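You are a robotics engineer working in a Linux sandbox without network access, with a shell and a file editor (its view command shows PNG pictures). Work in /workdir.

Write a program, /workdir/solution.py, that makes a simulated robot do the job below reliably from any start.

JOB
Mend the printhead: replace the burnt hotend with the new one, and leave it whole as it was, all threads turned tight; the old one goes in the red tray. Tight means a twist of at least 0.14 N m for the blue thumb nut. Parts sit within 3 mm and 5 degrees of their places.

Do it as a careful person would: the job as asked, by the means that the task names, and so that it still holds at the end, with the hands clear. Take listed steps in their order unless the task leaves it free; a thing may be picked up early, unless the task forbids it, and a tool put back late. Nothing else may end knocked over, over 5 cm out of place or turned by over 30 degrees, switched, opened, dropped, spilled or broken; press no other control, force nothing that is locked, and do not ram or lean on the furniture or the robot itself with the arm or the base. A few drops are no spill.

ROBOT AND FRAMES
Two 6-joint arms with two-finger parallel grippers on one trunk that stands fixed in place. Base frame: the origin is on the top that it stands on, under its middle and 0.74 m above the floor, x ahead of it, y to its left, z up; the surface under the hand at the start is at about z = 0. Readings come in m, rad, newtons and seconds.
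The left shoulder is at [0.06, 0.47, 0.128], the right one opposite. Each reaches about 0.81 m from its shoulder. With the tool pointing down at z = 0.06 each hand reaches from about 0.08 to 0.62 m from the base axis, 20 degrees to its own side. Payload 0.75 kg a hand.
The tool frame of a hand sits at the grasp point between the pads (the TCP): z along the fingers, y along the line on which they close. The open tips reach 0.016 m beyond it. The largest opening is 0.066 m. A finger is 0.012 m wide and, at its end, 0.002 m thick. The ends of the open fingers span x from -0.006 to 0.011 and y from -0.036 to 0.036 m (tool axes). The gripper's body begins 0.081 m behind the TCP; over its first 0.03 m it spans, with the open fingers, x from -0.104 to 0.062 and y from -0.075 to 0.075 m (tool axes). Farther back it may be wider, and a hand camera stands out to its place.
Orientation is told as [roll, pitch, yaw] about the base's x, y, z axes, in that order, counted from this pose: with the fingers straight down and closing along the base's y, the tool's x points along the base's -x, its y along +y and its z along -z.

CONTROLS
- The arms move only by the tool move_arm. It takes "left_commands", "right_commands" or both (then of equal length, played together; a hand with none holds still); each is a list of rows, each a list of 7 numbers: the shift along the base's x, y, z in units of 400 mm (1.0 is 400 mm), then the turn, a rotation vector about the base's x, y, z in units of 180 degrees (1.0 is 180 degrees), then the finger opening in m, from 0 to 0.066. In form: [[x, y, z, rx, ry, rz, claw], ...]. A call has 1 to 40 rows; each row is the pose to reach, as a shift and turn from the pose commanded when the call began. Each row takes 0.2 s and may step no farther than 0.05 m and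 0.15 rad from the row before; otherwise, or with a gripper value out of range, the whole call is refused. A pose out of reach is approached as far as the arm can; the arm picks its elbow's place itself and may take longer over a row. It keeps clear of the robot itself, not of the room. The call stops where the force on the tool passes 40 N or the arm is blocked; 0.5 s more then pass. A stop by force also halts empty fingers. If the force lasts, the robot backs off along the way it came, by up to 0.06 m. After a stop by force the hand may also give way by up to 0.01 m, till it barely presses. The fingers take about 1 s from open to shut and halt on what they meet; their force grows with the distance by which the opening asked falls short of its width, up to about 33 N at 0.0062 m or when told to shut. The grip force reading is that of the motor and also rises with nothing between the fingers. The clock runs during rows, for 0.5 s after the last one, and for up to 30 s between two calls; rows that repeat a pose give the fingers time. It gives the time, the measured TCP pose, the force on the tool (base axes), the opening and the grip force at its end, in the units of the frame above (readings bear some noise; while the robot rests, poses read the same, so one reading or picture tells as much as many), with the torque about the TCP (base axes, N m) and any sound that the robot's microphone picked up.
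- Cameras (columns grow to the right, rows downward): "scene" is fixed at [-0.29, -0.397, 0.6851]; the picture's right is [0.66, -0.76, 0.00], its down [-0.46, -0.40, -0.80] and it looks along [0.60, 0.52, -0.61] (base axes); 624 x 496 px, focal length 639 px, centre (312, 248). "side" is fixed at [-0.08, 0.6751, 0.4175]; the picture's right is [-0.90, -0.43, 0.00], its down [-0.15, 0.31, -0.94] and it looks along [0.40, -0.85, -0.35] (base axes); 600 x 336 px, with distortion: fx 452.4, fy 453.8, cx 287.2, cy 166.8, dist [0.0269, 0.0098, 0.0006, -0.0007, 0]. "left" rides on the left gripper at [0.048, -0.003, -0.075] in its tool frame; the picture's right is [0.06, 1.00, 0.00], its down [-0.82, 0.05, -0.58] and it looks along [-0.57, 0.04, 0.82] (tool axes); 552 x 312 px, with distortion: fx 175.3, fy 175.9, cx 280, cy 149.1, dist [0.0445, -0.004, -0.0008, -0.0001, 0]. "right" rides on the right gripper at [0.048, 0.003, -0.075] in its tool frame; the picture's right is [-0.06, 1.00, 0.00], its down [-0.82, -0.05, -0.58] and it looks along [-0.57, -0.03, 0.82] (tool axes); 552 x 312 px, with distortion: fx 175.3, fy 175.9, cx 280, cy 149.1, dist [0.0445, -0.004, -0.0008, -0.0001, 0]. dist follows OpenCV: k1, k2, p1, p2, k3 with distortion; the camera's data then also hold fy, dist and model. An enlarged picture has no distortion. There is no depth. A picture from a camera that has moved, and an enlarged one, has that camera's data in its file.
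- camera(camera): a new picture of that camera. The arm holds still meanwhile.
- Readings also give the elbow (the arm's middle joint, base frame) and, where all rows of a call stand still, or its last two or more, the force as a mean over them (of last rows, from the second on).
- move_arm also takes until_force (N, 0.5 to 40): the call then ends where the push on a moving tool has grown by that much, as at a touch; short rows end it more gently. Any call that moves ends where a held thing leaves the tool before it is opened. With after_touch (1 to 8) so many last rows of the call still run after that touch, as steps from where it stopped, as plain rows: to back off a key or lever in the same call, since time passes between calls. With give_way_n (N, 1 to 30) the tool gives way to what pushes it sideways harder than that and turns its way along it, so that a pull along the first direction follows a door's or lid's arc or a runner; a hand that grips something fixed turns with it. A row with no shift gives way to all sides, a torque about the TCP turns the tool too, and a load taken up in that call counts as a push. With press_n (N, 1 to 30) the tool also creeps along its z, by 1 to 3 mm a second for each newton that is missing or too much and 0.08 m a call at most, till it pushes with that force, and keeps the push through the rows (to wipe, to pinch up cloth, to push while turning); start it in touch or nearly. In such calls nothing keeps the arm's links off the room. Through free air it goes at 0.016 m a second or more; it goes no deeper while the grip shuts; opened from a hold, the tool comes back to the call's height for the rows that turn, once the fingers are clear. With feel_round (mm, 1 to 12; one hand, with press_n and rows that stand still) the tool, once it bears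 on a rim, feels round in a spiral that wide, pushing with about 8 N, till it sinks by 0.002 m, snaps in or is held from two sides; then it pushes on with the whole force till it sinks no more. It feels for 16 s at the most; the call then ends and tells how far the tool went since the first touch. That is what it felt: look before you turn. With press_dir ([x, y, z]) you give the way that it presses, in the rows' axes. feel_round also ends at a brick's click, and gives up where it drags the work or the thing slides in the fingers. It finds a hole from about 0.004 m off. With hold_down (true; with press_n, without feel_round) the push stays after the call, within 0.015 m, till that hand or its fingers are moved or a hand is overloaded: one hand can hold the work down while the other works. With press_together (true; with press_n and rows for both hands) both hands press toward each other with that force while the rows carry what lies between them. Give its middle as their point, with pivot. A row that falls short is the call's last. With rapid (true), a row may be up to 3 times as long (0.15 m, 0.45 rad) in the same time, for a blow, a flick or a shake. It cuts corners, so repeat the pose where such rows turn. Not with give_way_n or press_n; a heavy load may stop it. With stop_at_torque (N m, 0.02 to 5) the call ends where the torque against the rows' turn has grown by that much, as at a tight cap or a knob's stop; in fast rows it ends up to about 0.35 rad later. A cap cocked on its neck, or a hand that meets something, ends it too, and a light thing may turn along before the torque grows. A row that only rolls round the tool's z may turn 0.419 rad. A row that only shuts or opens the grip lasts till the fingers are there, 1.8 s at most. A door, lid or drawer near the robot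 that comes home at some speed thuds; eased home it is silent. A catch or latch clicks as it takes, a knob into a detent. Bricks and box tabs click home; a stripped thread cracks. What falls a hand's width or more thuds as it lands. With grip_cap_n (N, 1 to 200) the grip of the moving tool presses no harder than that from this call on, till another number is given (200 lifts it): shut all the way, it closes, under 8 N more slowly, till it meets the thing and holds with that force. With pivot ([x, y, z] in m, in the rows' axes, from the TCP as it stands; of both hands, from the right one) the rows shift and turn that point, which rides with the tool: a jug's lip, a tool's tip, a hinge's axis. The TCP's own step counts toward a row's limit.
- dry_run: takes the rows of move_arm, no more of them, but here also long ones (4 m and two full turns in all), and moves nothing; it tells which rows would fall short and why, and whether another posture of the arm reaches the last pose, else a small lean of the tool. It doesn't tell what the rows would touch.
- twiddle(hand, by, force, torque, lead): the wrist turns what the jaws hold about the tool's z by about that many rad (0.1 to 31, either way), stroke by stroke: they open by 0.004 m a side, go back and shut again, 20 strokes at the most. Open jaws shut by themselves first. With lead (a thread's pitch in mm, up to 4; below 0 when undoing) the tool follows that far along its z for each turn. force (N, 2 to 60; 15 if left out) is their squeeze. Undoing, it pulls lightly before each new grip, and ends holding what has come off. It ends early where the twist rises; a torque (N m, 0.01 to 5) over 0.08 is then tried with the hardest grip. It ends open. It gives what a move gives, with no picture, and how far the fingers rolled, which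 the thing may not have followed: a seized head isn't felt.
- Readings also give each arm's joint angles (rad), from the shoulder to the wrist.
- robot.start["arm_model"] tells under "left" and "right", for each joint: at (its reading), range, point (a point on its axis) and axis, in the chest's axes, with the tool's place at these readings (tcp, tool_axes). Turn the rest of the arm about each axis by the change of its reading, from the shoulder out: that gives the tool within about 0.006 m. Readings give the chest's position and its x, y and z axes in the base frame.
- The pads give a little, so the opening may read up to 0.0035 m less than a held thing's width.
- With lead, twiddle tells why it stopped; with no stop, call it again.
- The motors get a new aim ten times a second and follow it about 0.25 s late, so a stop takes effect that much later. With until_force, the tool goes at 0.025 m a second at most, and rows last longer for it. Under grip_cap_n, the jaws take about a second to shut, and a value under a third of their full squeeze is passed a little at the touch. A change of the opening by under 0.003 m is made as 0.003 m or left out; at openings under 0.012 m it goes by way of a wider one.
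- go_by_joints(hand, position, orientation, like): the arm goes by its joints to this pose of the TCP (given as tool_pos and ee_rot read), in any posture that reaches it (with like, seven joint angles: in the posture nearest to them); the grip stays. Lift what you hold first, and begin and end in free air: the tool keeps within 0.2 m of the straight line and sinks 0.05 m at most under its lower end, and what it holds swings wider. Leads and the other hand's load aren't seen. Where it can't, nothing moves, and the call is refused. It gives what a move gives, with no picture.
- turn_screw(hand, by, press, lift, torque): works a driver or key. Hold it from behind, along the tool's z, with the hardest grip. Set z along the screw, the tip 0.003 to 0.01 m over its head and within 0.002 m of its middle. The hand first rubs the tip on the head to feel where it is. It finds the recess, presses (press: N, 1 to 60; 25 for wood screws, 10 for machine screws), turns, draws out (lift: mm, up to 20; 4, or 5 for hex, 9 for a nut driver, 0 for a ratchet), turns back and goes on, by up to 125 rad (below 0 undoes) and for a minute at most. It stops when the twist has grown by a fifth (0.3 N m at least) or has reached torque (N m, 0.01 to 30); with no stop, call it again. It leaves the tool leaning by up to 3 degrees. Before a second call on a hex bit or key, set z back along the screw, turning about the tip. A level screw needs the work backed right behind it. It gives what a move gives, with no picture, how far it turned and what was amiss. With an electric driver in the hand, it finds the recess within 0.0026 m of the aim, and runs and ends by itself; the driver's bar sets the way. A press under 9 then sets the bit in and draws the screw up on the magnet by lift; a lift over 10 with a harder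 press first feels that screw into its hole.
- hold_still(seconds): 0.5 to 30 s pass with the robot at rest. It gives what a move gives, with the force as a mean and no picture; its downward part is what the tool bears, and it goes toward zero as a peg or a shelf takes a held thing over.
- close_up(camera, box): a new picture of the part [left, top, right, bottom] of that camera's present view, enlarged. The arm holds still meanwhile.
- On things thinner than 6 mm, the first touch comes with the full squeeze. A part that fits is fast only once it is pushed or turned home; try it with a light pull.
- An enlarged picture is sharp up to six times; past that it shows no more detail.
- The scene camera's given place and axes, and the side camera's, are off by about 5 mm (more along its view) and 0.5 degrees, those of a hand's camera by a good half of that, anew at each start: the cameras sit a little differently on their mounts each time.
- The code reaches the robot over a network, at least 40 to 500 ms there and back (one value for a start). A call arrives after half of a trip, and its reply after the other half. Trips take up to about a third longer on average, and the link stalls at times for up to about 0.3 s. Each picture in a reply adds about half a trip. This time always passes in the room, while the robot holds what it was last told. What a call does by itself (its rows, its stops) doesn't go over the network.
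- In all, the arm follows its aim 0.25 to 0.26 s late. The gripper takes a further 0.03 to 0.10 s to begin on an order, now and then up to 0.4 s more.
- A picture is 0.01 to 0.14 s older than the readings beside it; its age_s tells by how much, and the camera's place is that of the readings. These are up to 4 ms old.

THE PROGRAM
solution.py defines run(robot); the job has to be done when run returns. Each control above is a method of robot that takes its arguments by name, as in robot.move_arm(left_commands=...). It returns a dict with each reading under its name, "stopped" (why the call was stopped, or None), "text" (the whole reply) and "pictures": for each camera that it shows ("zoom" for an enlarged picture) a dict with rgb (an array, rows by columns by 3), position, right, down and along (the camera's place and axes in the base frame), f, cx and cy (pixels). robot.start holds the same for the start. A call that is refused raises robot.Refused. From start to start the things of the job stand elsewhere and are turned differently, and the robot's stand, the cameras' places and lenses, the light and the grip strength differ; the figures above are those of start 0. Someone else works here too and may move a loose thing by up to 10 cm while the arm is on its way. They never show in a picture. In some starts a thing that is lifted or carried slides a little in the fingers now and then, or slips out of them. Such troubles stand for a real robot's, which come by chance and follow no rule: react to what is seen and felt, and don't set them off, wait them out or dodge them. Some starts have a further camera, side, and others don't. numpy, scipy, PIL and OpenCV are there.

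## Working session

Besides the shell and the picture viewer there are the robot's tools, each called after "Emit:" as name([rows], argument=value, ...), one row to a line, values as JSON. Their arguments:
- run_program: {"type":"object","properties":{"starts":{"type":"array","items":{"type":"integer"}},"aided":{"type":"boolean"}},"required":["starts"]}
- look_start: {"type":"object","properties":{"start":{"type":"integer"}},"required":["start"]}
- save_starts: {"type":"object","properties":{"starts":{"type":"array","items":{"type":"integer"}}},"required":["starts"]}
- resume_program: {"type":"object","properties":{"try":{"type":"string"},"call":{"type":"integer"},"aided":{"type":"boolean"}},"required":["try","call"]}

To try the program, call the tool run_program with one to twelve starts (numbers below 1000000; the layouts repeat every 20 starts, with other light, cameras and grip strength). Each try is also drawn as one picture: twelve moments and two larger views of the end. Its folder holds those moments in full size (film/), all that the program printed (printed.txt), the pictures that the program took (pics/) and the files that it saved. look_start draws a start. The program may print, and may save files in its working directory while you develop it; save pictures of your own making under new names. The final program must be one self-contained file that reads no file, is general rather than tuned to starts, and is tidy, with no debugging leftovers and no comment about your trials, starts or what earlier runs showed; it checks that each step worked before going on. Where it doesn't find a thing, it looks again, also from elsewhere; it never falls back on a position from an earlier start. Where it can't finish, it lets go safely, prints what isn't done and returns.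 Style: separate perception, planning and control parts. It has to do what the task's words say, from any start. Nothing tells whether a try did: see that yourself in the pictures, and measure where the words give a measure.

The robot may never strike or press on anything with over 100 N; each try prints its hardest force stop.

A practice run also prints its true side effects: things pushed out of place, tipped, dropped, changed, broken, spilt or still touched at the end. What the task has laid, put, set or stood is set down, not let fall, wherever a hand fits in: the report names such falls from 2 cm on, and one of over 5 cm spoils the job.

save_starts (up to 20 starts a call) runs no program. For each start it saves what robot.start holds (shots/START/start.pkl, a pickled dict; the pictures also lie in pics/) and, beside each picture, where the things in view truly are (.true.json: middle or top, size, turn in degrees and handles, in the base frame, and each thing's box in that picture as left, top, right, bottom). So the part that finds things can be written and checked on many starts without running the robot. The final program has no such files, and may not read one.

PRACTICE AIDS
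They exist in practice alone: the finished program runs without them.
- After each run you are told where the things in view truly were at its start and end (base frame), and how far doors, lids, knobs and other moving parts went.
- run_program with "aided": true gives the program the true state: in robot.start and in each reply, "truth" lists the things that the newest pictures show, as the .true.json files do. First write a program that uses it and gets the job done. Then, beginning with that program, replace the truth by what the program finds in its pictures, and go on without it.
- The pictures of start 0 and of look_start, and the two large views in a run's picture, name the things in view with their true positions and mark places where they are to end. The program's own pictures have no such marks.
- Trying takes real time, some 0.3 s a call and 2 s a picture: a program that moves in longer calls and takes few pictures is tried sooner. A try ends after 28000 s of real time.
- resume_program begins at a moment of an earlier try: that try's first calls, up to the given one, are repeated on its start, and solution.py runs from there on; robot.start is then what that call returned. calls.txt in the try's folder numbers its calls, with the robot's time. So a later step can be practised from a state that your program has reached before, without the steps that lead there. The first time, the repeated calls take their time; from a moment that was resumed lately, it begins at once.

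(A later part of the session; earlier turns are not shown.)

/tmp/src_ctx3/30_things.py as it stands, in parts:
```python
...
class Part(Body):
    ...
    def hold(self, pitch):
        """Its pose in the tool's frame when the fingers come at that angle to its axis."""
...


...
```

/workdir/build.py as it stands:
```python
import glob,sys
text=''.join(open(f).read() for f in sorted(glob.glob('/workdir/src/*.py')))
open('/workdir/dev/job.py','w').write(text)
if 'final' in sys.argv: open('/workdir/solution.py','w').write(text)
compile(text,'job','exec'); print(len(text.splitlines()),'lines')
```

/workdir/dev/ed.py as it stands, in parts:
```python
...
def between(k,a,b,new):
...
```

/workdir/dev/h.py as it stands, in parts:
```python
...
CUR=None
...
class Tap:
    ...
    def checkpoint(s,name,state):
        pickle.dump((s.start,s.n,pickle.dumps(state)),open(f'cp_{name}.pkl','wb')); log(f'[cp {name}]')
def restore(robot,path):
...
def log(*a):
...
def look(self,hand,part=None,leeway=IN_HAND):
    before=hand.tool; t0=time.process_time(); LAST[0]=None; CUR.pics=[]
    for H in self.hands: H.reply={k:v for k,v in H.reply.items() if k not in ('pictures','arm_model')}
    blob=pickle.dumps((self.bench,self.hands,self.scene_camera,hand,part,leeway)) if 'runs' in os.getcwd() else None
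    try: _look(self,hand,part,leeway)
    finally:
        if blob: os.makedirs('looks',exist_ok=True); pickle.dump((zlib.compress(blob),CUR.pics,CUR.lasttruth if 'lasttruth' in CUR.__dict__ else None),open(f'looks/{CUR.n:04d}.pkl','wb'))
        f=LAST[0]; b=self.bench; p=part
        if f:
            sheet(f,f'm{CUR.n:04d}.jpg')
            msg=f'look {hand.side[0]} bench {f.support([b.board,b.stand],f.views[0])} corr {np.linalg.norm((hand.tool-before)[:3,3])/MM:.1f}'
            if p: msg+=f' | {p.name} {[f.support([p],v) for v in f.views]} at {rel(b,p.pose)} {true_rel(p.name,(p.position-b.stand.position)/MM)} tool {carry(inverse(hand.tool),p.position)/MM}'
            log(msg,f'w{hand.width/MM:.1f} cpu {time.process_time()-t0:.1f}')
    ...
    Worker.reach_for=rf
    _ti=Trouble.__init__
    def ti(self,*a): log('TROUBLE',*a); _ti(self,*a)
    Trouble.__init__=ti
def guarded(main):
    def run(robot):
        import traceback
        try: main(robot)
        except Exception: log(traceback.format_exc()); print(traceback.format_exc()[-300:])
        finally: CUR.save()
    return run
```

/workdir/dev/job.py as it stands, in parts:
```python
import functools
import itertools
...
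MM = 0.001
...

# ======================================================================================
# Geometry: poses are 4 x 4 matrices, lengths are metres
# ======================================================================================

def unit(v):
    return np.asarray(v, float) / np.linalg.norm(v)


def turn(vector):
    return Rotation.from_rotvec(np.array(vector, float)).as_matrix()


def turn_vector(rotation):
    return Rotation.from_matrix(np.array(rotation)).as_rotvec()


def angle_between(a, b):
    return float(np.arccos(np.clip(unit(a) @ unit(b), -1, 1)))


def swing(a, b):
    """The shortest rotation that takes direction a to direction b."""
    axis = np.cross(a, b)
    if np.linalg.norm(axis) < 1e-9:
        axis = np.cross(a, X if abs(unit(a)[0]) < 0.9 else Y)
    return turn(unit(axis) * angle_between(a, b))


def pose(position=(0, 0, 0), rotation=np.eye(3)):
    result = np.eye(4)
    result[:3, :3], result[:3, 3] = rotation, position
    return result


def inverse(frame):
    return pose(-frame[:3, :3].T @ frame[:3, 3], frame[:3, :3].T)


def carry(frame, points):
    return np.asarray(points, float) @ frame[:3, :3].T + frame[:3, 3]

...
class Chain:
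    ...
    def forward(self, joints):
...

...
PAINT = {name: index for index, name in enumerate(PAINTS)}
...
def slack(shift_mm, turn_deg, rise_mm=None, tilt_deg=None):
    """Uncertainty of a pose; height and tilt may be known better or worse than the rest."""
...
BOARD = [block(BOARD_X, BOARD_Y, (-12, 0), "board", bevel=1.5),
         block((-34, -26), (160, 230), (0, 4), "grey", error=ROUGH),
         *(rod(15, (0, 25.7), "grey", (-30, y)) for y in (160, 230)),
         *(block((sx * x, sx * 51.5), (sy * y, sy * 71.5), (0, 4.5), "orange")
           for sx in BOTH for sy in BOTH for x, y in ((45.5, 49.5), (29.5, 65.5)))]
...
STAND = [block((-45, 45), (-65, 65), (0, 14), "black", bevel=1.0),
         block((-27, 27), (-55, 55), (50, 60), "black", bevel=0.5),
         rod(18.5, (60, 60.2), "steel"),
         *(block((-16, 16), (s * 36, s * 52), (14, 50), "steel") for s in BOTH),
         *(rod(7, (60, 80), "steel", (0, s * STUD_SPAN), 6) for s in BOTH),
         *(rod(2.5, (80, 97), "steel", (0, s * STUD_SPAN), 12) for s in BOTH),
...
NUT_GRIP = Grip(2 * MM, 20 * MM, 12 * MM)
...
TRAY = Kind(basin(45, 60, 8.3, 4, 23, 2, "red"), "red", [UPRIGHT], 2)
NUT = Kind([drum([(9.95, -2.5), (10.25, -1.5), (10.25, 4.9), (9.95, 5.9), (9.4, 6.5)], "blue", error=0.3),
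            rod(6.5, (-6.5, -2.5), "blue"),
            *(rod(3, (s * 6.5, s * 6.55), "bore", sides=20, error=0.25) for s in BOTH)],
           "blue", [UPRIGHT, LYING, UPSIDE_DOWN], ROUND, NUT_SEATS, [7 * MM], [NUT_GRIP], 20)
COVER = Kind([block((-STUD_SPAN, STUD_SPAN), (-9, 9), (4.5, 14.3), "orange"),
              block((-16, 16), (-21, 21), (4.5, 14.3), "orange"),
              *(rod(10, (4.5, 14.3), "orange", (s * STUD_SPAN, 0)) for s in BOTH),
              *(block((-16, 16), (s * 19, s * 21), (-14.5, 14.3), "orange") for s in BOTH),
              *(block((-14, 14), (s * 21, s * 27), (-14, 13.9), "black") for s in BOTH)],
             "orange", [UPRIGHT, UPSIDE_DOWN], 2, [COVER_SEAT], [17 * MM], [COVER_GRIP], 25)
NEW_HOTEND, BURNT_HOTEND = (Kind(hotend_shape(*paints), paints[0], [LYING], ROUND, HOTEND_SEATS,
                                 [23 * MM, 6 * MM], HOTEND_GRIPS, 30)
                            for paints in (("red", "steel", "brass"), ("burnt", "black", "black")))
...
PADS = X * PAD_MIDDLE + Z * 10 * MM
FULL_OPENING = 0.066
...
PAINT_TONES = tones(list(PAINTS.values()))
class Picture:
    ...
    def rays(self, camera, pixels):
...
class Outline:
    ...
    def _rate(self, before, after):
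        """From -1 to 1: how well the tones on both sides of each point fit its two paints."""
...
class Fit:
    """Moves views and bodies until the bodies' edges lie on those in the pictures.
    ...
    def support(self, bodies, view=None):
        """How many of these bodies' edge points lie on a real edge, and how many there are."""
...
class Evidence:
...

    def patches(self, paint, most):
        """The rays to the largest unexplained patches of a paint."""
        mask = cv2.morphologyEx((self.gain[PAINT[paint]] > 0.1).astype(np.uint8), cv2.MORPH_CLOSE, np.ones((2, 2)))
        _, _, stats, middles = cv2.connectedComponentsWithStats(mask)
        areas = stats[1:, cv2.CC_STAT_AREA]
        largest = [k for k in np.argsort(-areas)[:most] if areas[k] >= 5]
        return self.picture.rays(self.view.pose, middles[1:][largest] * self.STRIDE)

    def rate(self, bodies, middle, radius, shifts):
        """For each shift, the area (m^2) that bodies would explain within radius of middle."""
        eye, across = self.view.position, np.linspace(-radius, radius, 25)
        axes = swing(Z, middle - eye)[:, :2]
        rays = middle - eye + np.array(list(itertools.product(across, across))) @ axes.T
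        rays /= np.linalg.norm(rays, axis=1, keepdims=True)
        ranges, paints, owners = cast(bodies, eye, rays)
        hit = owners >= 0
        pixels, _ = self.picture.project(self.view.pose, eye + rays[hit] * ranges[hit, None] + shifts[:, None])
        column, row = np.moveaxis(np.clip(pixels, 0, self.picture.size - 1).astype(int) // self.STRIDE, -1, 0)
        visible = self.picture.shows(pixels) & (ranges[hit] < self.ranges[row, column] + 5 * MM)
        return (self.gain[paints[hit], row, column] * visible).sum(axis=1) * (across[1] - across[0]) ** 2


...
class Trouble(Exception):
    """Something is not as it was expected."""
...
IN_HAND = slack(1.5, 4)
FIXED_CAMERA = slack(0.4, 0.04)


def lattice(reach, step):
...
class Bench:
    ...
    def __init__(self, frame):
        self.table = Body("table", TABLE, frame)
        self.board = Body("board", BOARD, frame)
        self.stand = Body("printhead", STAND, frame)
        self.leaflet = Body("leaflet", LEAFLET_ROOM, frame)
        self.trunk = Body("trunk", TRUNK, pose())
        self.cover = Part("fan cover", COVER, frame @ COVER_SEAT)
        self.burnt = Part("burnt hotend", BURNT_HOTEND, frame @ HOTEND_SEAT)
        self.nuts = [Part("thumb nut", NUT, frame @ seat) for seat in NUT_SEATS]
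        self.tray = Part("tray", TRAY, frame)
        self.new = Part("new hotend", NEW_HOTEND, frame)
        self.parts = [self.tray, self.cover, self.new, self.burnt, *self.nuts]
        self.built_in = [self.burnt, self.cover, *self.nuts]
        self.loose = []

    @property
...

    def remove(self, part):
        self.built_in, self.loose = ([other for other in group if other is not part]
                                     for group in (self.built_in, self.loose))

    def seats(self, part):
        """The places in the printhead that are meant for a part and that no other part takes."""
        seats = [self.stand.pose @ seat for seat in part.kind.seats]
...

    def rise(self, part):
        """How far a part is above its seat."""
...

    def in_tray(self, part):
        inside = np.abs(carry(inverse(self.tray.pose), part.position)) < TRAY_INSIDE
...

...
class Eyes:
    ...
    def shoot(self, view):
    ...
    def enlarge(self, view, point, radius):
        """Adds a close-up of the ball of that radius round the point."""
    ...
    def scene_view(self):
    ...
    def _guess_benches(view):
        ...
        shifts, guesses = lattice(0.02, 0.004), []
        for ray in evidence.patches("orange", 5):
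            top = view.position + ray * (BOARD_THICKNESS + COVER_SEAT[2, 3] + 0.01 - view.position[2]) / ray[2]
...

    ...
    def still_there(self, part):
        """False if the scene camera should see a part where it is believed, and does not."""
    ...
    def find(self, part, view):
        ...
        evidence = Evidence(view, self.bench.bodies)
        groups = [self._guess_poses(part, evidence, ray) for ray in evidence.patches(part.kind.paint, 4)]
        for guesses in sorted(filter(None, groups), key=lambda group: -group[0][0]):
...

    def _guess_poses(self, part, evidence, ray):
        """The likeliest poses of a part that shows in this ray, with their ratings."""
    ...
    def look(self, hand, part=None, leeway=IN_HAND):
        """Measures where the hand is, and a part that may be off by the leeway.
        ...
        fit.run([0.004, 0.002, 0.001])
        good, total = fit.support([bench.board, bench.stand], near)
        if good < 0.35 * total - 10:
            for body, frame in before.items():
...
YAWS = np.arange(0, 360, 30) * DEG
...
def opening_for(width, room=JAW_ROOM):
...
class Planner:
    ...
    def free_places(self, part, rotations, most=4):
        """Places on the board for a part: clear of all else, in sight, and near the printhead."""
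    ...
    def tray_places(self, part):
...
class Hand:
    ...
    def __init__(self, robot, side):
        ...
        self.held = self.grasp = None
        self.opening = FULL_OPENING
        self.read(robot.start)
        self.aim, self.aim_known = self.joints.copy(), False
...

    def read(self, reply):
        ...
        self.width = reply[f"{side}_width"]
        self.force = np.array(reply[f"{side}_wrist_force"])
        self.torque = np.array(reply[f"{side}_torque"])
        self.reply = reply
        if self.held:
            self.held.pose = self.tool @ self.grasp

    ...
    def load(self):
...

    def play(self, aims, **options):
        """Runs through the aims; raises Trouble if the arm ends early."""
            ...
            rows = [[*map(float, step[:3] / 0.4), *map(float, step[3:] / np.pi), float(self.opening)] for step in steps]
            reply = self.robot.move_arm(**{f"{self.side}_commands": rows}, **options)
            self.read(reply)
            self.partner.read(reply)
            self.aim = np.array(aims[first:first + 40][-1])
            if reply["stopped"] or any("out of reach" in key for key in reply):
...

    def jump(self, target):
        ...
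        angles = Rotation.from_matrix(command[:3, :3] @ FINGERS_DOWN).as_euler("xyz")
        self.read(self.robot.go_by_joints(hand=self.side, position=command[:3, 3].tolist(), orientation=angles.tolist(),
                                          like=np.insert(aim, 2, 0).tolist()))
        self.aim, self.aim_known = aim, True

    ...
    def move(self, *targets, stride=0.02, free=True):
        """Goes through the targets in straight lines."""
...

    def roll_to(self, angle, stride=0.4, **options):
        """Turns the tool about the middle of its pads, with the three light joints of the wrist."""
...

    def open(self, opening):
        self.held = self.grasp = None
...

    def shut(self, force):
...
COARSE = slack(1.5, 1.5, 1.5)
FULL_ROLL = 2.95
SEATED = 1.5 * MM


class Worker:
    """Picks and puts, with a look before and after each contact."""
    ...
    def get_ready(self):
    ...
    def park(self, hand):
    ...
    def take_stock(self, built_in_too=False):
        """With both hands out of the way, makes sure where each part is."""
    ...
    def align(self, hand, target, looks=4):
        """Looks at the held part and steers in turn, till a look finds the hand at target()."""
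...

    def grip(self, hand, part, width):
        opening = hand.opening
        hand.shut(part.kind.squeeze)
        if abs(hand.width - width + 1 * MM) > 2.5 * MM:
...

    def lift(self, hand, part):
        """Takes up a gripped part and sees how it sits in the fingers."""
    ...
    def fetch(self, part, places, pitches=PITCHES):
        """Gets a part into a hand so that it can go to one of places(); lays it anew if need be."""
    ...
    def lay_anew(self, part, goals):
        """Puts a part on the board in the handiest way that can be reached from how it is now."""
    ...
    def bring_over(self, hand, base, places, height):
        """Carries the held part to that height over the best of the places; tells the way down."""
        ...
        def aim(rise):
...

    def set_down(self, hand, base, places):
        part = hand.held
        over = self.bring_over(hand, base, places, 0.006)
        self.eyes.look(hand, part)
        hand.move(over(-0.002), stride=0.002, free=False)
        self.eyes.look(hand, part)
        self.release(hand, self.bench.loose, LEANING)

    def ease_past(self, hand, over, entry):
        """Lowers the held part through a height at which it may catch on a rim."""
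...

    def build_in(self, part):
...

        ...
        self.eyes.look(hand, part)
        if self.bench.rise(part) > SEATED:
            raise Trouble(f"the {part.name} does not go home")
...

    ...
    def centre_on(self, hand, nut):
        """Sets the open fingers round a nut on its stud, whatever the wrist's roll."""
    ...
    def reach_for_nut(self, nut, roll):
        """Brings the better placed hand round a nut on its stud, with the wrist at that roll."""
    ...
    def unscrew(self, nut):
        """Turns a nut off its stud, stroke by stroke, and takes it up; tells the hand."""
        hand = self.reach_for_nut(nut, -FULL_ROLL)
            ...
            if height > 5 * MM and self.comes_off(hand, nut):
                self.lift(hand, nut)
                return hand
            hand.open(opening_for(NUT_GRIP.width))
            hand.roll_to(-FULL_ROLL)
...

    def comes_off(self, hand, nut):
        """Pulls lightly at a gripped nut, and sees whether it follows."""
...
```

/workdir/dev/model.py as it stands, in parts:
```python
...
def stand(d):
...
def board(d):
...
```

View /workdir/view/a.png

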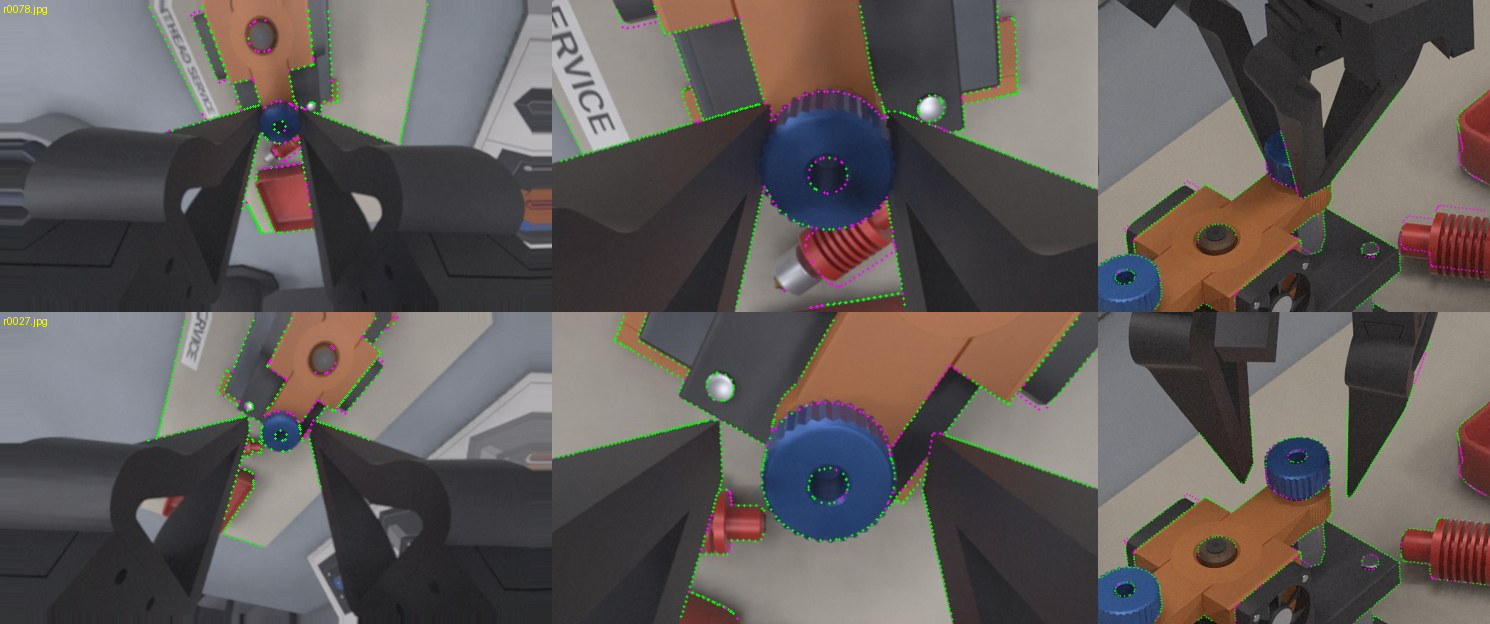

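```bash
cd /workdir; python3 - <<'EOF'
import sys; sys.path.insert(0,'dev'); from ed import *
between('40','    def _rate(self, before, after):','    def rate_turns','''    def _rate(self, before, after):
        """From -1 to 1: how well the tones on both sides of each point fit its two paints."""
        wanted = PAINT_TONES[self.sides][:, None]
        change = wanted[:, :, 1] - wanted[:, :, 0]
        size = np.linalg.norm(change, axis=-1)
        along = ((after - before) * change).sum(axis=-1) / size
        across = np.sqrt(np.maximum(((after - before) ** 2).sum(axis=-1) - along ** 2, 0))
        off_colour = self._off_colour(before, wanted[:, :, 0]) + self._off_colour(after, wanted[:, :, 1])
        return np.tanh(1.5 * (along - 0.5 * across) / np.minimum(size, 0.7) - 2.5 * off_colour)

    @staticmethod
    def _off_colour(seen, wanted):
        """How far a colour is from all that shade and gloss can make of a paint."""
        seen, wanted = seen[..., :2], wanted[..., :2]
        share = np.clip((seen * wanted).sum(axis=-1) / ((wanted ** 2).sum(axis=-1) + 1e-6), 0.35, 1.2)
        return np.maximum(np.linalg.norm(seen - share[..., None] * wanted, axis=-1) - 0.25, 0)

''')
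EOF
python3 build.py; cd dev; python3 replay.py -o ../runs/025_start21/looks/*.pkl; python3 replay.py ../runs/025_start0/looks/00[1-9]*.pkl; cd ..; python3 mont.py view/a.png 1 1 view/r0078.jpg view/r0027.jpg
```

```text
1670 lines
025_start21/0011 (131, 157) corr 8.8 0.4s 
025_start21/0015 (244, 262) corr 3.3 | thumb nut [(97, 120), (75, 83)] [0. -38.3 96.4] z[-0. 0.1 57.3] T[0 -38 96] y-90 t0 0.8s 
025_start21/0019 (202, 213) corr 0.6 | thumb nut [(102, 134), (75, 83)] [-0. -38.2 96.5] z[-0. 0.2 57.3] T[0 -38 96] y-90 t0 0.7s 
025_start21/0024 (187, 201) corr 0.5 | thumb nut [(104, 133), (71, 83)] [-0. -38.2 96.5] z[-0. 0.3 57.3] T[0 -38 96] y-90 t0 0.6s 
025_start21/0027 (189, 202) corr 0.1 | thumb nut [(105, 133), (74, 83)] [-0. -38.2 96.5] z[-0.1 0.3 57.3] T[0 -38 96] y-90 t0 0.7s 
025_start21/0041 (146, 154) corr 0.2 | thumb nut [(74, 95), (45, 54)] [0. -38.1 96.5] z[-0.1 0.4 57.3] T[0 -38 96] y-90 t0 0.7s 
025_start21/0078 (213, 221) corr 0.2 | thumb nut [(52, 92), (14, 14)] [0. -38. 96.6] z[-0.1 0.4 57.3] T[0 -38 96] y-104 t0 0.7s 
025_start0/0011 (86, 110) corr 15.2 0.4s 
025_start0/0015 (248, 314) corr 3.1 | thumb nut [(112, 119), (63, 74)] [-0.1 -38.1 96.7] z[-0. -0.1 57.3] T[0 -38 96] y-90 t0 0.8s 
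025_start0/0019 (244, 300) corr 0.4 | thumb nut [(112, 128), (68, 74)] [-0.2 -38.1 96.7] z[-0.1 -0.2 57.3] T[0 -38 96] y-90 t0 0.7s 
025_start0/0024 (216, 263) corr 0.2 | thumb nut [(114, 129), (58, 62)] [-0.2 -38.3 96.9] z[-0.2 -0.3 57.3] T[0 -38 96] y-90 t0 0.7s 
025_start0/0029 (223, 264) corr 0.5 | thumb nut [(109, 128), (59, 64)] [-0.3 -38.3 96.9] z[-0.2 -0.3 57.3] T[0 -38 96] y-90 t0 0.7s 
025_start0/0043 (186, 229) corr 0.3 | thumb nut [(80, 90), (30, 31)] [-0.2 -38.2 96.6] z[-0.3 -0.4 57.3] T[0 -38 96] y-90 t0 0.7s 
025_start0/0080 (206, 245) corr 0.5 | thumb nut [(76, 94), (34, 48)] [-0. -38.1 96.6] z[-0.3 -0.4 57.3] T[0 -38 96] y-106 t0 0.7s 
025_start0/0085 (250, 293) corr 0.4 | thumb nut [(112, 126), (68, 74)] [-0.3 -38.2 96.7] z[-0.4 -0.5 57.3] T[0 -38 96] y-106 t0 0.7s 
025_start0/0092 (208, 249) corr 0.6 | thumb nut [(72, 89), (34, 36)] [-0.2 -38.2 96.6] z[-0.5 -0.5 57.3] T[0 -38 96] y-106 t0 0.7s 
```

View /workdir/view/a.png

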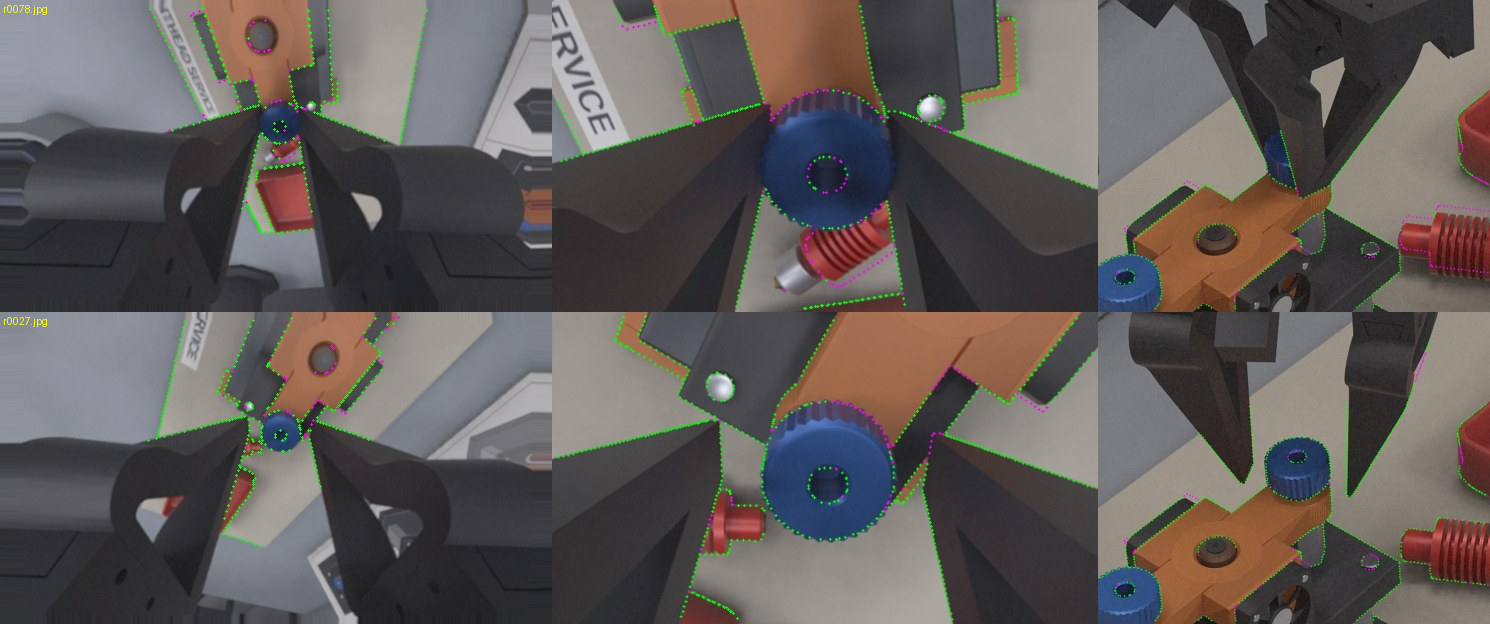

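```bash
cd /workdir; python3 - <<'EOF'
import sys; sys.path.insert(0,'dev'); from ed import *
# ---- bench
sub('50','''FIXED_CAMERA = slack(0.4, 0.04)
''','''FIXED_CAMERA = slack(0.4, 0.04)
SEATED = 1.5 * MM
''')
sub('80','SEATED = 1.5 * MM\n','')
sub('50','''        self.loose = []
''','''        self.loose, self.tight = [], []
''')
between('50','    def remove(self, part):','    def seats(','''    def remove(self, part):
        for group in (self.built_in, self.loose, self.tight):
            if part in group:
                group.remove(part)

''')
sub('50','''    def in_tray(self, part):''','''    def seated(self, part):
        return part in self.built_in and self.rise(part) < SEATED

    def in_tray(self, part):''')
sub('50','''    @staticmethod
    def _guess_benches(view):''','''    def resurvey(self):
        """Follows the board and the printhead, in case they were pushed."""
        bench = self.bench
        view = self.enlarge(self.shoot(self.scene_view()), bench.stand.position + Z * 0.04, 0.09)
        Fit([view], bench.bodies, {bench.board: slack(3, 1, 0, 0), bench.stand: slack(3, 3, 0.3, 0.5)},
            {bench.stand: bench.built_in}).run([0.012, 0.006, 0.003, 0.002])

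    @staticmethod
    def _guess_benches(view):''')
sub('50','''        good, total = fit.support([bench.board, bench.stand], near)
        if good < 0.35 * total - 10:''','''        good, total = fit.support(bench.bodies, near)
        if good < 0.3 * total - 10:''')
sub('50','''        groups = [self._guess_poses(part, evidence, ray) for ray in evidence.patches(part.kind.paint, 4)]''',
'''        groups = [self._guess_poses(part, evidence, ray) for ray in evidence.patches(part.kind.paint, 4, part.radius)]''')
sub('50','evidence.patches("orange", 5)','evidence.patches("orange", 5, 0.06)')
between('40','    def patches(self, paint, most):','    def rate(self, bodies','''    def patches(self, paint, most, radius):
        """The rays to the largest unexplained patches of a paint that a ball of that radius could hold."""
        mask = cv2.morphologyEx((self.gain[PAINT[paint]] > 0.1).astype(np.uint8), cv2.MORPH_CLOSE, np.ones((2, 2)))
        _, _, stats, middles = cv2.connectedComponentsWithStats(mask)
        areas, middles = stats[1:, cv2.CC_STAT_AREA], middles[1:]
        ranges = self.ranges[tuple(middles.astype(int).T[::-1])]
        greatest = 3 * np.pi * (radius / ranges * self.picture.focal[0] / self.STRIDE) ** 2
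        largest = [k for k in np.argsort(-areas) if 5 <= areas[k] <= greatest[k]][:most]
        return self.picture.rays(self.view.pose, middles[largest] * self.STRIDE)

''')
# ---- hand
between('70','    def roll_to(self','    def open(self','''    def roll_to(self, angle, stride=0.4):
        """Turns the tool about what its pads hold, with the three light joints of the wrist."""
        tool, jacobian = self.chain.jacobian(self.aim)
        sway = np.linalg.pinv(tool[:3, :2].T @ jacobian[:3, 3:5])
        pivot = self.grasp[:3, 3] if self.held else PADS
        aims = []
        for roll in np.linspace(self.roll, angle, int(abs(angle - self.roll) / stride) + 2)[1:]:
            back = pivot - turn(Z * (self.roll - roll)) @ pivot
            aims.append(np.r_[self.aim[:3], self.aim[3:5] + sway @ back[:2], roll * self.roll_sign])
        self.play(aims)

    @property
    def twist(self):
        """The torque that resists a clockwise roll, with the joint's own friction in it."""
        return -self.torque @ self.chain.forward(self.joints)[:3, 2]

''')
sub('70','def play(self, aims, **options):','def play(self, aims, **options):')
# ---- work
sub('80','''    def set_down(self, hand, base, places):
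        part = hand.held
        over = self.bring_over(hand, base, places, 0.006)
        self.eyes.look(hand, part)
''','''    def set_down(self, hand, base, places):
        part = hand.held
        over = self.bring_over(hand, base, places, 0.03)
        if base in self.bench.loose and not self.eyes.still_there(base):
            raise Trouble(f"the {base.name} is not where it was expected")
        hand.move(over(0.006), stride=0.006)
        self.eyes.look(hand, part)
''')
sub('80','''    def ease_past(self''','''    def put_aside(self, part):
        def places():
            return self.planner.free_places(part, [turn(Z * yaw) for yaw in YAWS[:6:3]])

        if part in self.bench.nuts and part in self.bench.built_in:
            self.unscrew(part)
        self.set_down(self.fetch(part, places), self.bench.board, places())

    def scrap(self, part):
        def places():
            return self.planner.tray_places(part)

        self.set_down(self.fetch(part, places), self.bench.tray, places())

    def ease_past(self''')
sub('80','''        if self.bench.rise(part) > SEATED:''','''        if self.bench.rise(part) > SEATED:''')
sub('80','''                self.lift(hand, nut)
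                return hand
''','''                return self.lift(hand, nut)
''')
sub('80','and takes it up; tells the hand."""','and takes it up."""')
s=open(P('80')).read()
s+='''
    def start_thread(self, nut):
        """Sets a nut on a free stud and turns it till it withstands a pull; tells the hand."""
        def seats():
            return [(0, seat) for seat in self.bench.seats(nut)]

        hand = self.fetch(nut, seats, [0])
        above = nut.kind.entries[0] + 3 * MM
        over = self.bring_over(hand, self.bench.stand, seats(), above + 0.006)
        for _ in range(5):
            hand.roll_to(FULL_ROLL)
            self.eyes.look(hand, nut)
            hand.move(over(above), stride=0.003)
            self.align(hand, lambda: over(above))
            hand.move(over(above - 7 * MM), stride=0.002, free=False)
            self.eyes.look(hand, nut)
            hand.roll_to(-FULL_ROLL)
            if not self.comes_off(hand, nut):
                hand.open(opening_for(NUT_GRIP.width))
                self.bench.built_in.append(nut)
                return hand
            hand.move(over(above + 0.006), free=False)
        raise Trouble("the thumb nut does not take its thread")

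    def screw_on(self, nut):
        hand = self.reach_for_nut(nut, FULL_ROLL) if nut in self.bench.built_in else self.start_thread(nut)
        for _ in range(14):
            hand.roll_to(FULL_ROLL)
            self.centre_on(hand, nut)
            near_seat = self.bench.rise(nut) < 1.4 * MM
            self.grip(hand, nut, NUT_GRIP.width, HARDEST_GRIP if near_seat else nut.kind.squeeze)
            twist = self.wind(hand, 0.25 if near_seat else 1.5)
            hand.open(opening_for(NUT_GRIP.width))
            if near_seat and twist > TIGHT:
                return self.bench.tight.append(nut)
        raise Trouble("the thumb nut does not get tight")

    @staticmethod
    def wind(hand, step):
        """One clockwise stroke in steps, till the twist is ample or the fingers slip; tells the twist."""
        twists = [0]
        while hand.roll > step - FULL_ROLL - 0.1:
            hand.roll_to(max(hand.roll - step, -FULL_ROLL))
            twists.append(hand.twist - hand.roll_friction)
            if twists[-1] > 1.5 * TIGHT or min(twists[-3:]) > 0.5 * TIGHT:
                break
        return max(twists)

    # ---- getting out of trouble

    def back_off(self, hand):
        """Takes a hand up and away, with its load if it still has one."""
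        if hand.held and hand.width < 8 * MM:
            hand.held = None
        if not hand.held and hand.opening == 0:
            hand.open(opening_for(hand.width))
        self.park(hand)
        if hand.held:
            self.eyes.look(hand, hand.held)

    def recover(self):
        for hand in self.hands:
            self.back_off(hand)
        self.eyes.resurvey()
        self.take_stock(built_in_too=True)

    def let_go(self):
        """Sets down what is held, where that can still be done, and takes the hands away."""
        for hand in self.hands:
            with contextlib.suppress(Trouble):
                if hand.held:
                    self.lay_anew(hand.held, [])
            with contextlib.suppress(Trouble):
                self.back_off(hand)
'''
open(P('80'),'w').write(s)
sub('10','import functools','import contextlib\nimport functools')
sub('80','''    def grip(self, hand, part, width):
        opening = hand.opening
        hand.shut(part.kind.squeeze)''','''    def grip(self, hand, part, width, force=None):
        opening = hand.opening
        hand.shut(force or part.kind.squeeze)''')
sub('80','FULL_ROLL = 2.95\n','FULL_ROLL = 2.95\nHARDEST_GRIP = 200\nTIGHT = 0.14\n')
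open('src/90_job.py','w').write('''

# ======================================================================================
# The job
# ======================================================================================

Step = namedtuple("Step", "words action part")
MOST_TROUBLES = 14


def steps_left(worker):
    """The steps still to take, in their order, as follows from the bench."""
    bench = worker.bench
    in_the_way = [] if bench.seated(bench.new) else [*bench.nuts, bench.cover]
    if not in_the_way and not bench.seated(bench.cover):
        in_the_way = bench.nuts
    return [*(Step("take off the {}", worker.put_aside, part) for part in in_the_way if part not in bench.loose),
            *(Step("lay the {} in the tray", worker.scrap, part) for part in [bench.burnt] if not bench.in_tray(part)),
            *(Step("fit the {}", worker.build_in, part) for part in (bench.new, bench.cover) if not bench.seated(part)),
            *(Step("screw a {} tight", worker.screw_on, nut) for nut in bench.nuts if nut not in bench.tight)]


def work(worker):
    """Takes step after step, until a last look at every part finds none left."""
    worker.recover() if worker.bench else worker.get_ready()
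    while steps_left(worker):
        step = steps_left(worker)[0]
        step.action(step.part)
        if not steps_left(worker):
            worker.take_stock(built_in_too=True)


def run(robot):
    worker = Worker(robot)
    for _ in range(MOST_TROUBLES):
        try:
            work(worker)
            print("The hotend is replaced, the cover is on and both nuts are tight.")
            return
        except Trouble as trouble:
            print(f"Trouble: {trouble}.")
    if worker.bench is None:
        print("Nothing is done: the printhead was not found.")
        return
    worker.let_go()
    print("Not done:", "; ".join(step.words.format(step.part.name) for step in steps_left(worker)) or "the last check")
''')
EOF
cat build.py; python3 - <<'EOF'
import pickle,numpy as np
np.set_printoptions(precision=2,suppress=True,linewidth=200)
for d in ('025_start0','025_start21','024_start2','024_start6'):
    L=pickle.load(open(f'/workdir/runs/{d}/log.pkl','rb')); prev=None; out=[]
    for n,name,k,r in L:
        if name=='move_arm':
            side='left' if 'left_commands' in k else 'right'; q=r[side+'_joint angles'][6]
            if prev is not None and prev[0]==side and abs(q-prev[1])>2.5: out.append(f"{side[0]}{q-prev[1]:+.0f}w{r[side+'_width']*1000:.0f}:{r[side+'_torque'][2]:.2f}")
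            prev=(side,q)
    print(d,' '.join(out))
EOF
```

```text
import glob,sys
text=''.join(open(f).read() for f in sorted(glob.glob('/workdir/src/*.py')))
open('/workdir/dev/job.py','w').write(text)
if 'final' in sys.argv: open('/workdir/solution.py','w').write(text)
compile(text,'job','exec'); print(len(text.splitlines()),'lines')
025_start0 
025_start21 
024_start2 l-4w34:0.03 l+6w20:-0.06 l-6w34:0.04 l+6w20:-0.12 l-6w34:0.06 l+6w20:-0.06 l-6w34:0.05 l+6w20:-0.07 l-6w34:0.09 l+6w20:-0.11 l-6w34:0.06 l+6w20:-0.09 l-6w34:0.03 l+6w20:-0.07 l-4w20:0.10 l-3w34:0.05 l+6w20:-0.11 l-6w34:0.04 l+6w20:-0.07 l-6w34:0.08 l+6w20:-0.08 l-6w34:0.07 l+6w20:-0.10 l-6w34:0.05 l+6w20:-0.09 l-6w34:0.06 l+6w20:-0.09 l-6w34:0.06 l+6w20:-0.06 l-3w20:0.05
024_start6 r-6w20:-0.08 r+6w34:0.04 r-6w20:-0.08 r+6w34:0.05 r-6w20:-0.08 r+6w34:0.05 r-6w20:-0.07 r+6w34:0.03 r-6w19:-0.05 r+6w34:0.04 r-6w20:-0.04 r+6w34:0.04 r-6w20:-0.06 r+6w35:0.07 r-6w20:-0.03 r+3w20:0.07 l-3w34:0.08 l+6w19:-0.10 l-6w34:0.03 l+6w20:-0.07 l-6w34:0.05 l+6w20:-0.06 l-6w35:0.04 l+6w20:-0.05 l-6w34:0.05 l+6w20:-0.11 l-6w35:0.02 l+6w20:-0.07 l-6w34:0.08 l+6w19:-0.06 l-4w19:0.07
```

```bash
cd /workdir; python3 - <<'EOF'
import sys; sys.path.insert(0,'dev'); from ed import *
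sub('70','''        self.play(aims)

    @property
    def twist(self):
        """The torque that resists a clockwise roll, with the joint's own friction in it."""
        return -self.torque @ self.chain.forward(self.joints)[:3, 2]
''','''        self.play(aims)
        if self.opening > 0 and len(aims) > 2:
            self.idle_torques.append(abs(self.torque))

    @property
    def twist(self):
        """The torque that resists a clockwise roll, less the joint's own friction."""
        return self.torque - np.mean(self.idle_torques)
''')
sub('70','''        self.force = np.array(reply[f"{side}_wrist_force"])
        self.torque = np.array(reply[f"{side}_torque"])
        self.reply = reply
''','''        self.torque = -tool[:3, 2] @ reply[f"{side}_torque"]
''')
sub('70','''        self.opening = FULL_OPENING
''','''        self.opening, self.idle_torques = FULL_OPENING, []
''')
sub('70','''    def play(self, aims, **options):''','''    def order(self, control, **arguments):
        try:
            reply = getattr(self.robot, control)(**arguments)
        except self.robot.Refused as refusal:
            raise Trouble(f"the robot refused a move: {refusal}") from refusal
        self.read(reply)
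        self.partner.read(reply)
        return reply

    def play(self, aims, **options):''')
sub('70','''            reply = self.robot.move_arm(**{f"{self.side}_commands": rows}, **options)
            self.read(reply)
            self.partner.read(reply)
''','''            reply = self.order("move_arm", **{f"{self.side}_commands": rows}, **options)
''')
sub('70','''        self.read(self.robot.go_by_joints(hand=self.side, position=command[:3, 3].tolist(), orientation=angles.tolist(),
                                          like=np.insert(aim, 2, 0).tolist()))
''','''        self.order("go_by_joints", hand=self.side, position=command[:3, 3].tolist(), orientation=angles.tolist(),
                   like=np.insert(aim, 2, 0).tolist())
''')
between('80','    def screw_on(self, nut):','    # ---- getting out','''    def screw_on(self, nut):
        """Runs a nut down its stud, till two strokes in a row have found it tight."""
        hand = self.reach_for_nut(nut, FULL_ROLL) if nut in self.bench.built_in else self.start_thread(nut)
        tight_strokes = 0
        for _ in range(15):
            hand.roll_to(FULL_ROLL)
            self.centre_on(hand, nut)
            near_seat = self.bench.rise(nut) < 1.4 * MM
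            self.grip(hand, nut, NUT_GRIP.width, HARDEST_GRIP if near_seat else nut.kind.squeeze)
            twist = self.wind(hand, 0.12 if tight_strokes else 0.25 if near_seat else 1.5)
            hand.open(opening_for(NUT_GRIP.width))
            tight_strokes = tight_strokes + 1 if near_seat and twist > 1.1 * TIGHT else 0
            if tight_strokes == 2:
                return self.bench.tight.append(nut)
        raise Trouble("the thumb nut does not get tight")

    @staticmethod
    def wind(hand, step):
        """One clockwise stroke in steps, till the twist is ample or the fingers slip; tells the twist."""
        twists = [0]
        for roll in np.linspace(FULL_ROLL, -FULL_ROLL, round(2 * FULL_ROLL / step) + 1)[1:]:
            hand.roll_to(roll)
            twists.append(hand.twist)
            if twists[-1] > 1.6 * TIGHT or min(twists[-1 - round(0.5 / step):]) > 0.75 * TIGHT:
                break
        return max(twists)

''')
sub('dev/h.py',"    for H in self.hands: H.reply={k:v for k,v in H.reply.items() if k not in ('pictures','arm_model')}\n","")
sub('dev/h.py',"    _ti=Trouble.__init__",'''    _wind=Worker.wind
    def wd(hand,step):
        n=CUR.n; r=_wind(hand,step); s=hand.side
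        log('<wind>',step,f'fr {np.mean(hand.idle_torques):.2f}',' '.join(f"{x[3][s+'_torque'][2]*100:.0f}" for x in CUR.log if x[0]>n),f'-> {r:.2f}'); return r
    Worker.wind=staticmethod(wd)
    for _n in ('put_aside','scrap','build_in','screw_on'):
        def mk(_n,f=getattr(Worker,_n)):
            def g(self,part):
                CUR.checkpoint(f'{CUR.n}',self); log('==',_n,part.name); return f(self,part)
            return g
        setattr(Worker,_n,mk(_n))
    _ti=Trouble.__init__''')
sub('dev/h.py',"; log(f'[cp {name}]')","")
sub('dev/h.py',"def guarded(main):",'''def whole(robot,cp=None,most=None):
    """the job, from its start or from a checkpoint"""
    if most: job.MOST_TROUBLES=most
    if cp is None: return job.run(Tap(robot))
    t,w=restore(robot,cp); first=[True]; _rec=Worker.recover
    def rec(self):
        if first: return first.pop()
        log('== recover'); _rec(self)
    Worker.recover=rec; job.Worker=lambda r:w
    b=w.bench; b.board.solids,b.stand.solids=BOARD,STAND
    for p,k in zip(b.parts,(TRAY,COVER,NEW_HOTEND,BURNT_HOTEND,NUT,NUT)): p.kind,p.solids=k,k.solids
    job.run(t)
def guarded(main):''')
EOF
python3 build.py; cat > solution.py <<'EOF'
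import sys; sys.path.insert(0,'/workdir/dev')
from h import *
run=guarded(lambda robot: whole(robot,most=4))
EOF
cd dev; (time python3 t17.py 0 1 2 3 4 5 6 7 8 9 > /tmp/a.txt 2>&1) 2>/dev/null & python3 t17.py 10 11 12 13 14 15 16 17 18 19 > /tmp/b.txt 2>&1; wait; cat /tmp/a.txt /tmp/b.txt | cut -c1-200
```

```text
1838 lines
0 -90 C:l 2.7 15@90u>15@180u o66/54 1s | B:r 5.4 45@-75d>45@-90u o36/22 7s | N:l 5.4 40@81d>50@90u o36/22 2s
0 90 stop 5s | S:l 14.6 0@-9d>0@-180d o36/22 2s | N:l 5.5 45@-180u>45@75d o36/22 2s
1 -90 stop 5s | S:r 13.9 5@-151u>5@90u o36/22 2s | N:r 5.2 40@-90u>50@-75d o36/22 2s
1 90 stop 5s | S:r 14.7 15@-151u>15@-90u o30/16 3s | N:r 5.2 40@-90u>50@-75d o36/22 1s
2 -90 N:r 6.7 35@-73d>55@-90u o36/22 2s
2 90 stop 6s | S:r 15.2 10@-73u>10@-90u o36/22 2s | N:l 5.9 45@90d>45@90u o36/22 3s
3 -90 stop 9s | S:l 16.1 10@31u>10@30u o30/16 2s | N:l 5.9 35@30d>55@90u o36/22 2s
3 90 stop 9s | S:l 16.2 0@-74d>0@30d o45/22 3s | N:l 5.9 35@30d>55@90u o36/22 2s
4 -90 C:l 3.6 20@90u>20@180u o66/54 1s | B:r 4.9 45@-75d>45@-90u o36/22 7s | stop 8s | S:l 17.5 10@83u>10@180u o30/16 4s | N:l 6.9 35@-0d>55@90u o36/22 2s
4 90 N:l 6.0 35@83d>55@90u o36/22 2s
5 -90 stop 3s | S:l 13.0 0@-31d>0@-150u o45/22 2s | N:l 5.1 35@30d>55@90u o36/22 2s
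5 90 N:l 8.3 35@-1d>55@90u o63/22 3s
6 -90 stop 5s | S:l 15.1 20@172u>20@-180u o36/22 3s | N:l 5.5 45@-180u>45@75d o36/22 2s
6 90 stop 5s | S:l 14.7 5@-8u>5@-180u o30/16 2s | N:l 5.5 45@-180u>45@75d o36/22 2s
7 -90 stop 6s | S:r 13.6 10@-40u>10@90u o36/22 1s | N:r 5.5 40@-90u>50@-75d o36/22 2s
7 90 stop 6s | S:r 14.7 15@-40u>15@-90u o30/16 2s | N:r 5.6 40@-90u>50@-75d o36/22 2s
8 -90 C:l 3.5 20@90u>20@180u o66/54 2s | B:r 4.9 45@-75d>45@-90u o36/22 7s | stop 11s | S:l 14.7 5@5u>5@-180u o36/22 1s | N:l 5.9 45@-180u>45@75d o36/22 2s
8 90 stop 11s | S:l 14.9 5@5u>5@-0u o36/22 1s | N:l 5.9 45@-180u>45@75d o36/22 2s
9 -90 N:l 5.1 35@32d>55@90u o36/22 2s
9 90 stop 8s | S:l 14.4 10@32u>10@180u o30/16 2s | N:l 5.3 35@-0d>55@90u o36/22 1s
10 -90 N:l 8.5 50@127d>40@75u o45/22 2s
10 90 stop 6s | S:l 14.9 15@-38u>15@60u o30/16 2s | N:l 5.5 40@60u>50@75d o36/22 2s
11 -90 N:l 5.8 40@-1d>50@90u o36/22 2s
11 90 stop 10s | S:l 19.5 25@-1d>25@90d o30/16 3s | N:r 5.5 40@-90u>50@-75d o36/22 2s
12 -90 C:l 2.5 15@90u>15@90u o66/54 1s | B:r 5.5 45@-75d>45@-90u o36/22 8s | N:l 7.9 40@-36d>50@90u o54/22 3s
12 90 stop 11s | S:l 26.3 45@-36d>45@90d o54/22 4s | N:r 5.8 40@-90u>50@-75d o36/22 2s
13 -90 stop 11s | S:l 18.6 30@35u>30@-120u o57/16 2s | N:l 5.0 40@60u>50@75d o36/22 2s
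13 90 N:l 7.5 50@50d>40@75u o54/22 2s
14 -90 stop 10s | S:l 17.9 5@-130d>5@-0d o24/16 4s | N:l 6.2 40@-180u>50@75d o36/22 3s
14 90 stop 10s | S:l 16.7 5@50d>5@-0d o30/16 3s | N:l 6.2 40@-180u>50@75d o36/22 3s
15 -90 stop 5s | S:r 13.9 15@-77u>15@90u o36/22 1s | N:r 5.5 40@-90u>50@-75d o36/22 2s
15 90 N:r 5.6 35@-77d>55@-90u o36/22 2s
16 -90 C:l 3.9 15@90u>15@180u o66/54 2s | B:r 4.9 45@-75d>45@-90u o36/22 7s | stop 6s | S:l 14.6 10@-107u>10@60u o36/22 2s | N:l 5.6 40@60u>50@75d o36/22 2s
16 90 stop 7s | S:l 15.7 5@-107u>5@-120u o30/16 3s | N:l 5.6 40@60u>50@75d o36/22 2s
17 -90 N:l 5.8 35@-12d>55@90u o36/22 2s
17 90 stop 7s | S:l 13.9 10@-12u>10@-90u o30/16 2s | N:l 5.5 45@90u>45@75d o36/22 3s
18 -90 stop 5s | S:l 16.7 15@61d>15@180d o45/22 6s | N:l 6.0 35@0d>55@90u o36/22 2s
18 90 stop 5s | S:l 17.2 5@-104u>5@180u o48/16 6s | N:l 6.0 35@-0d>55@90u o36/22 2s
19 -90 stop 10s | S:l 39.3 20@-9d>20@30d o63/22 3s | N:l 9.0 45@75u>45@75d o63/22 4s
19 90 stop 10s | S:l 21.4 25@-24d>25@90d o54/22 3s | N:r 5.5 40@-90u>50@-75d o36/22 2s
```

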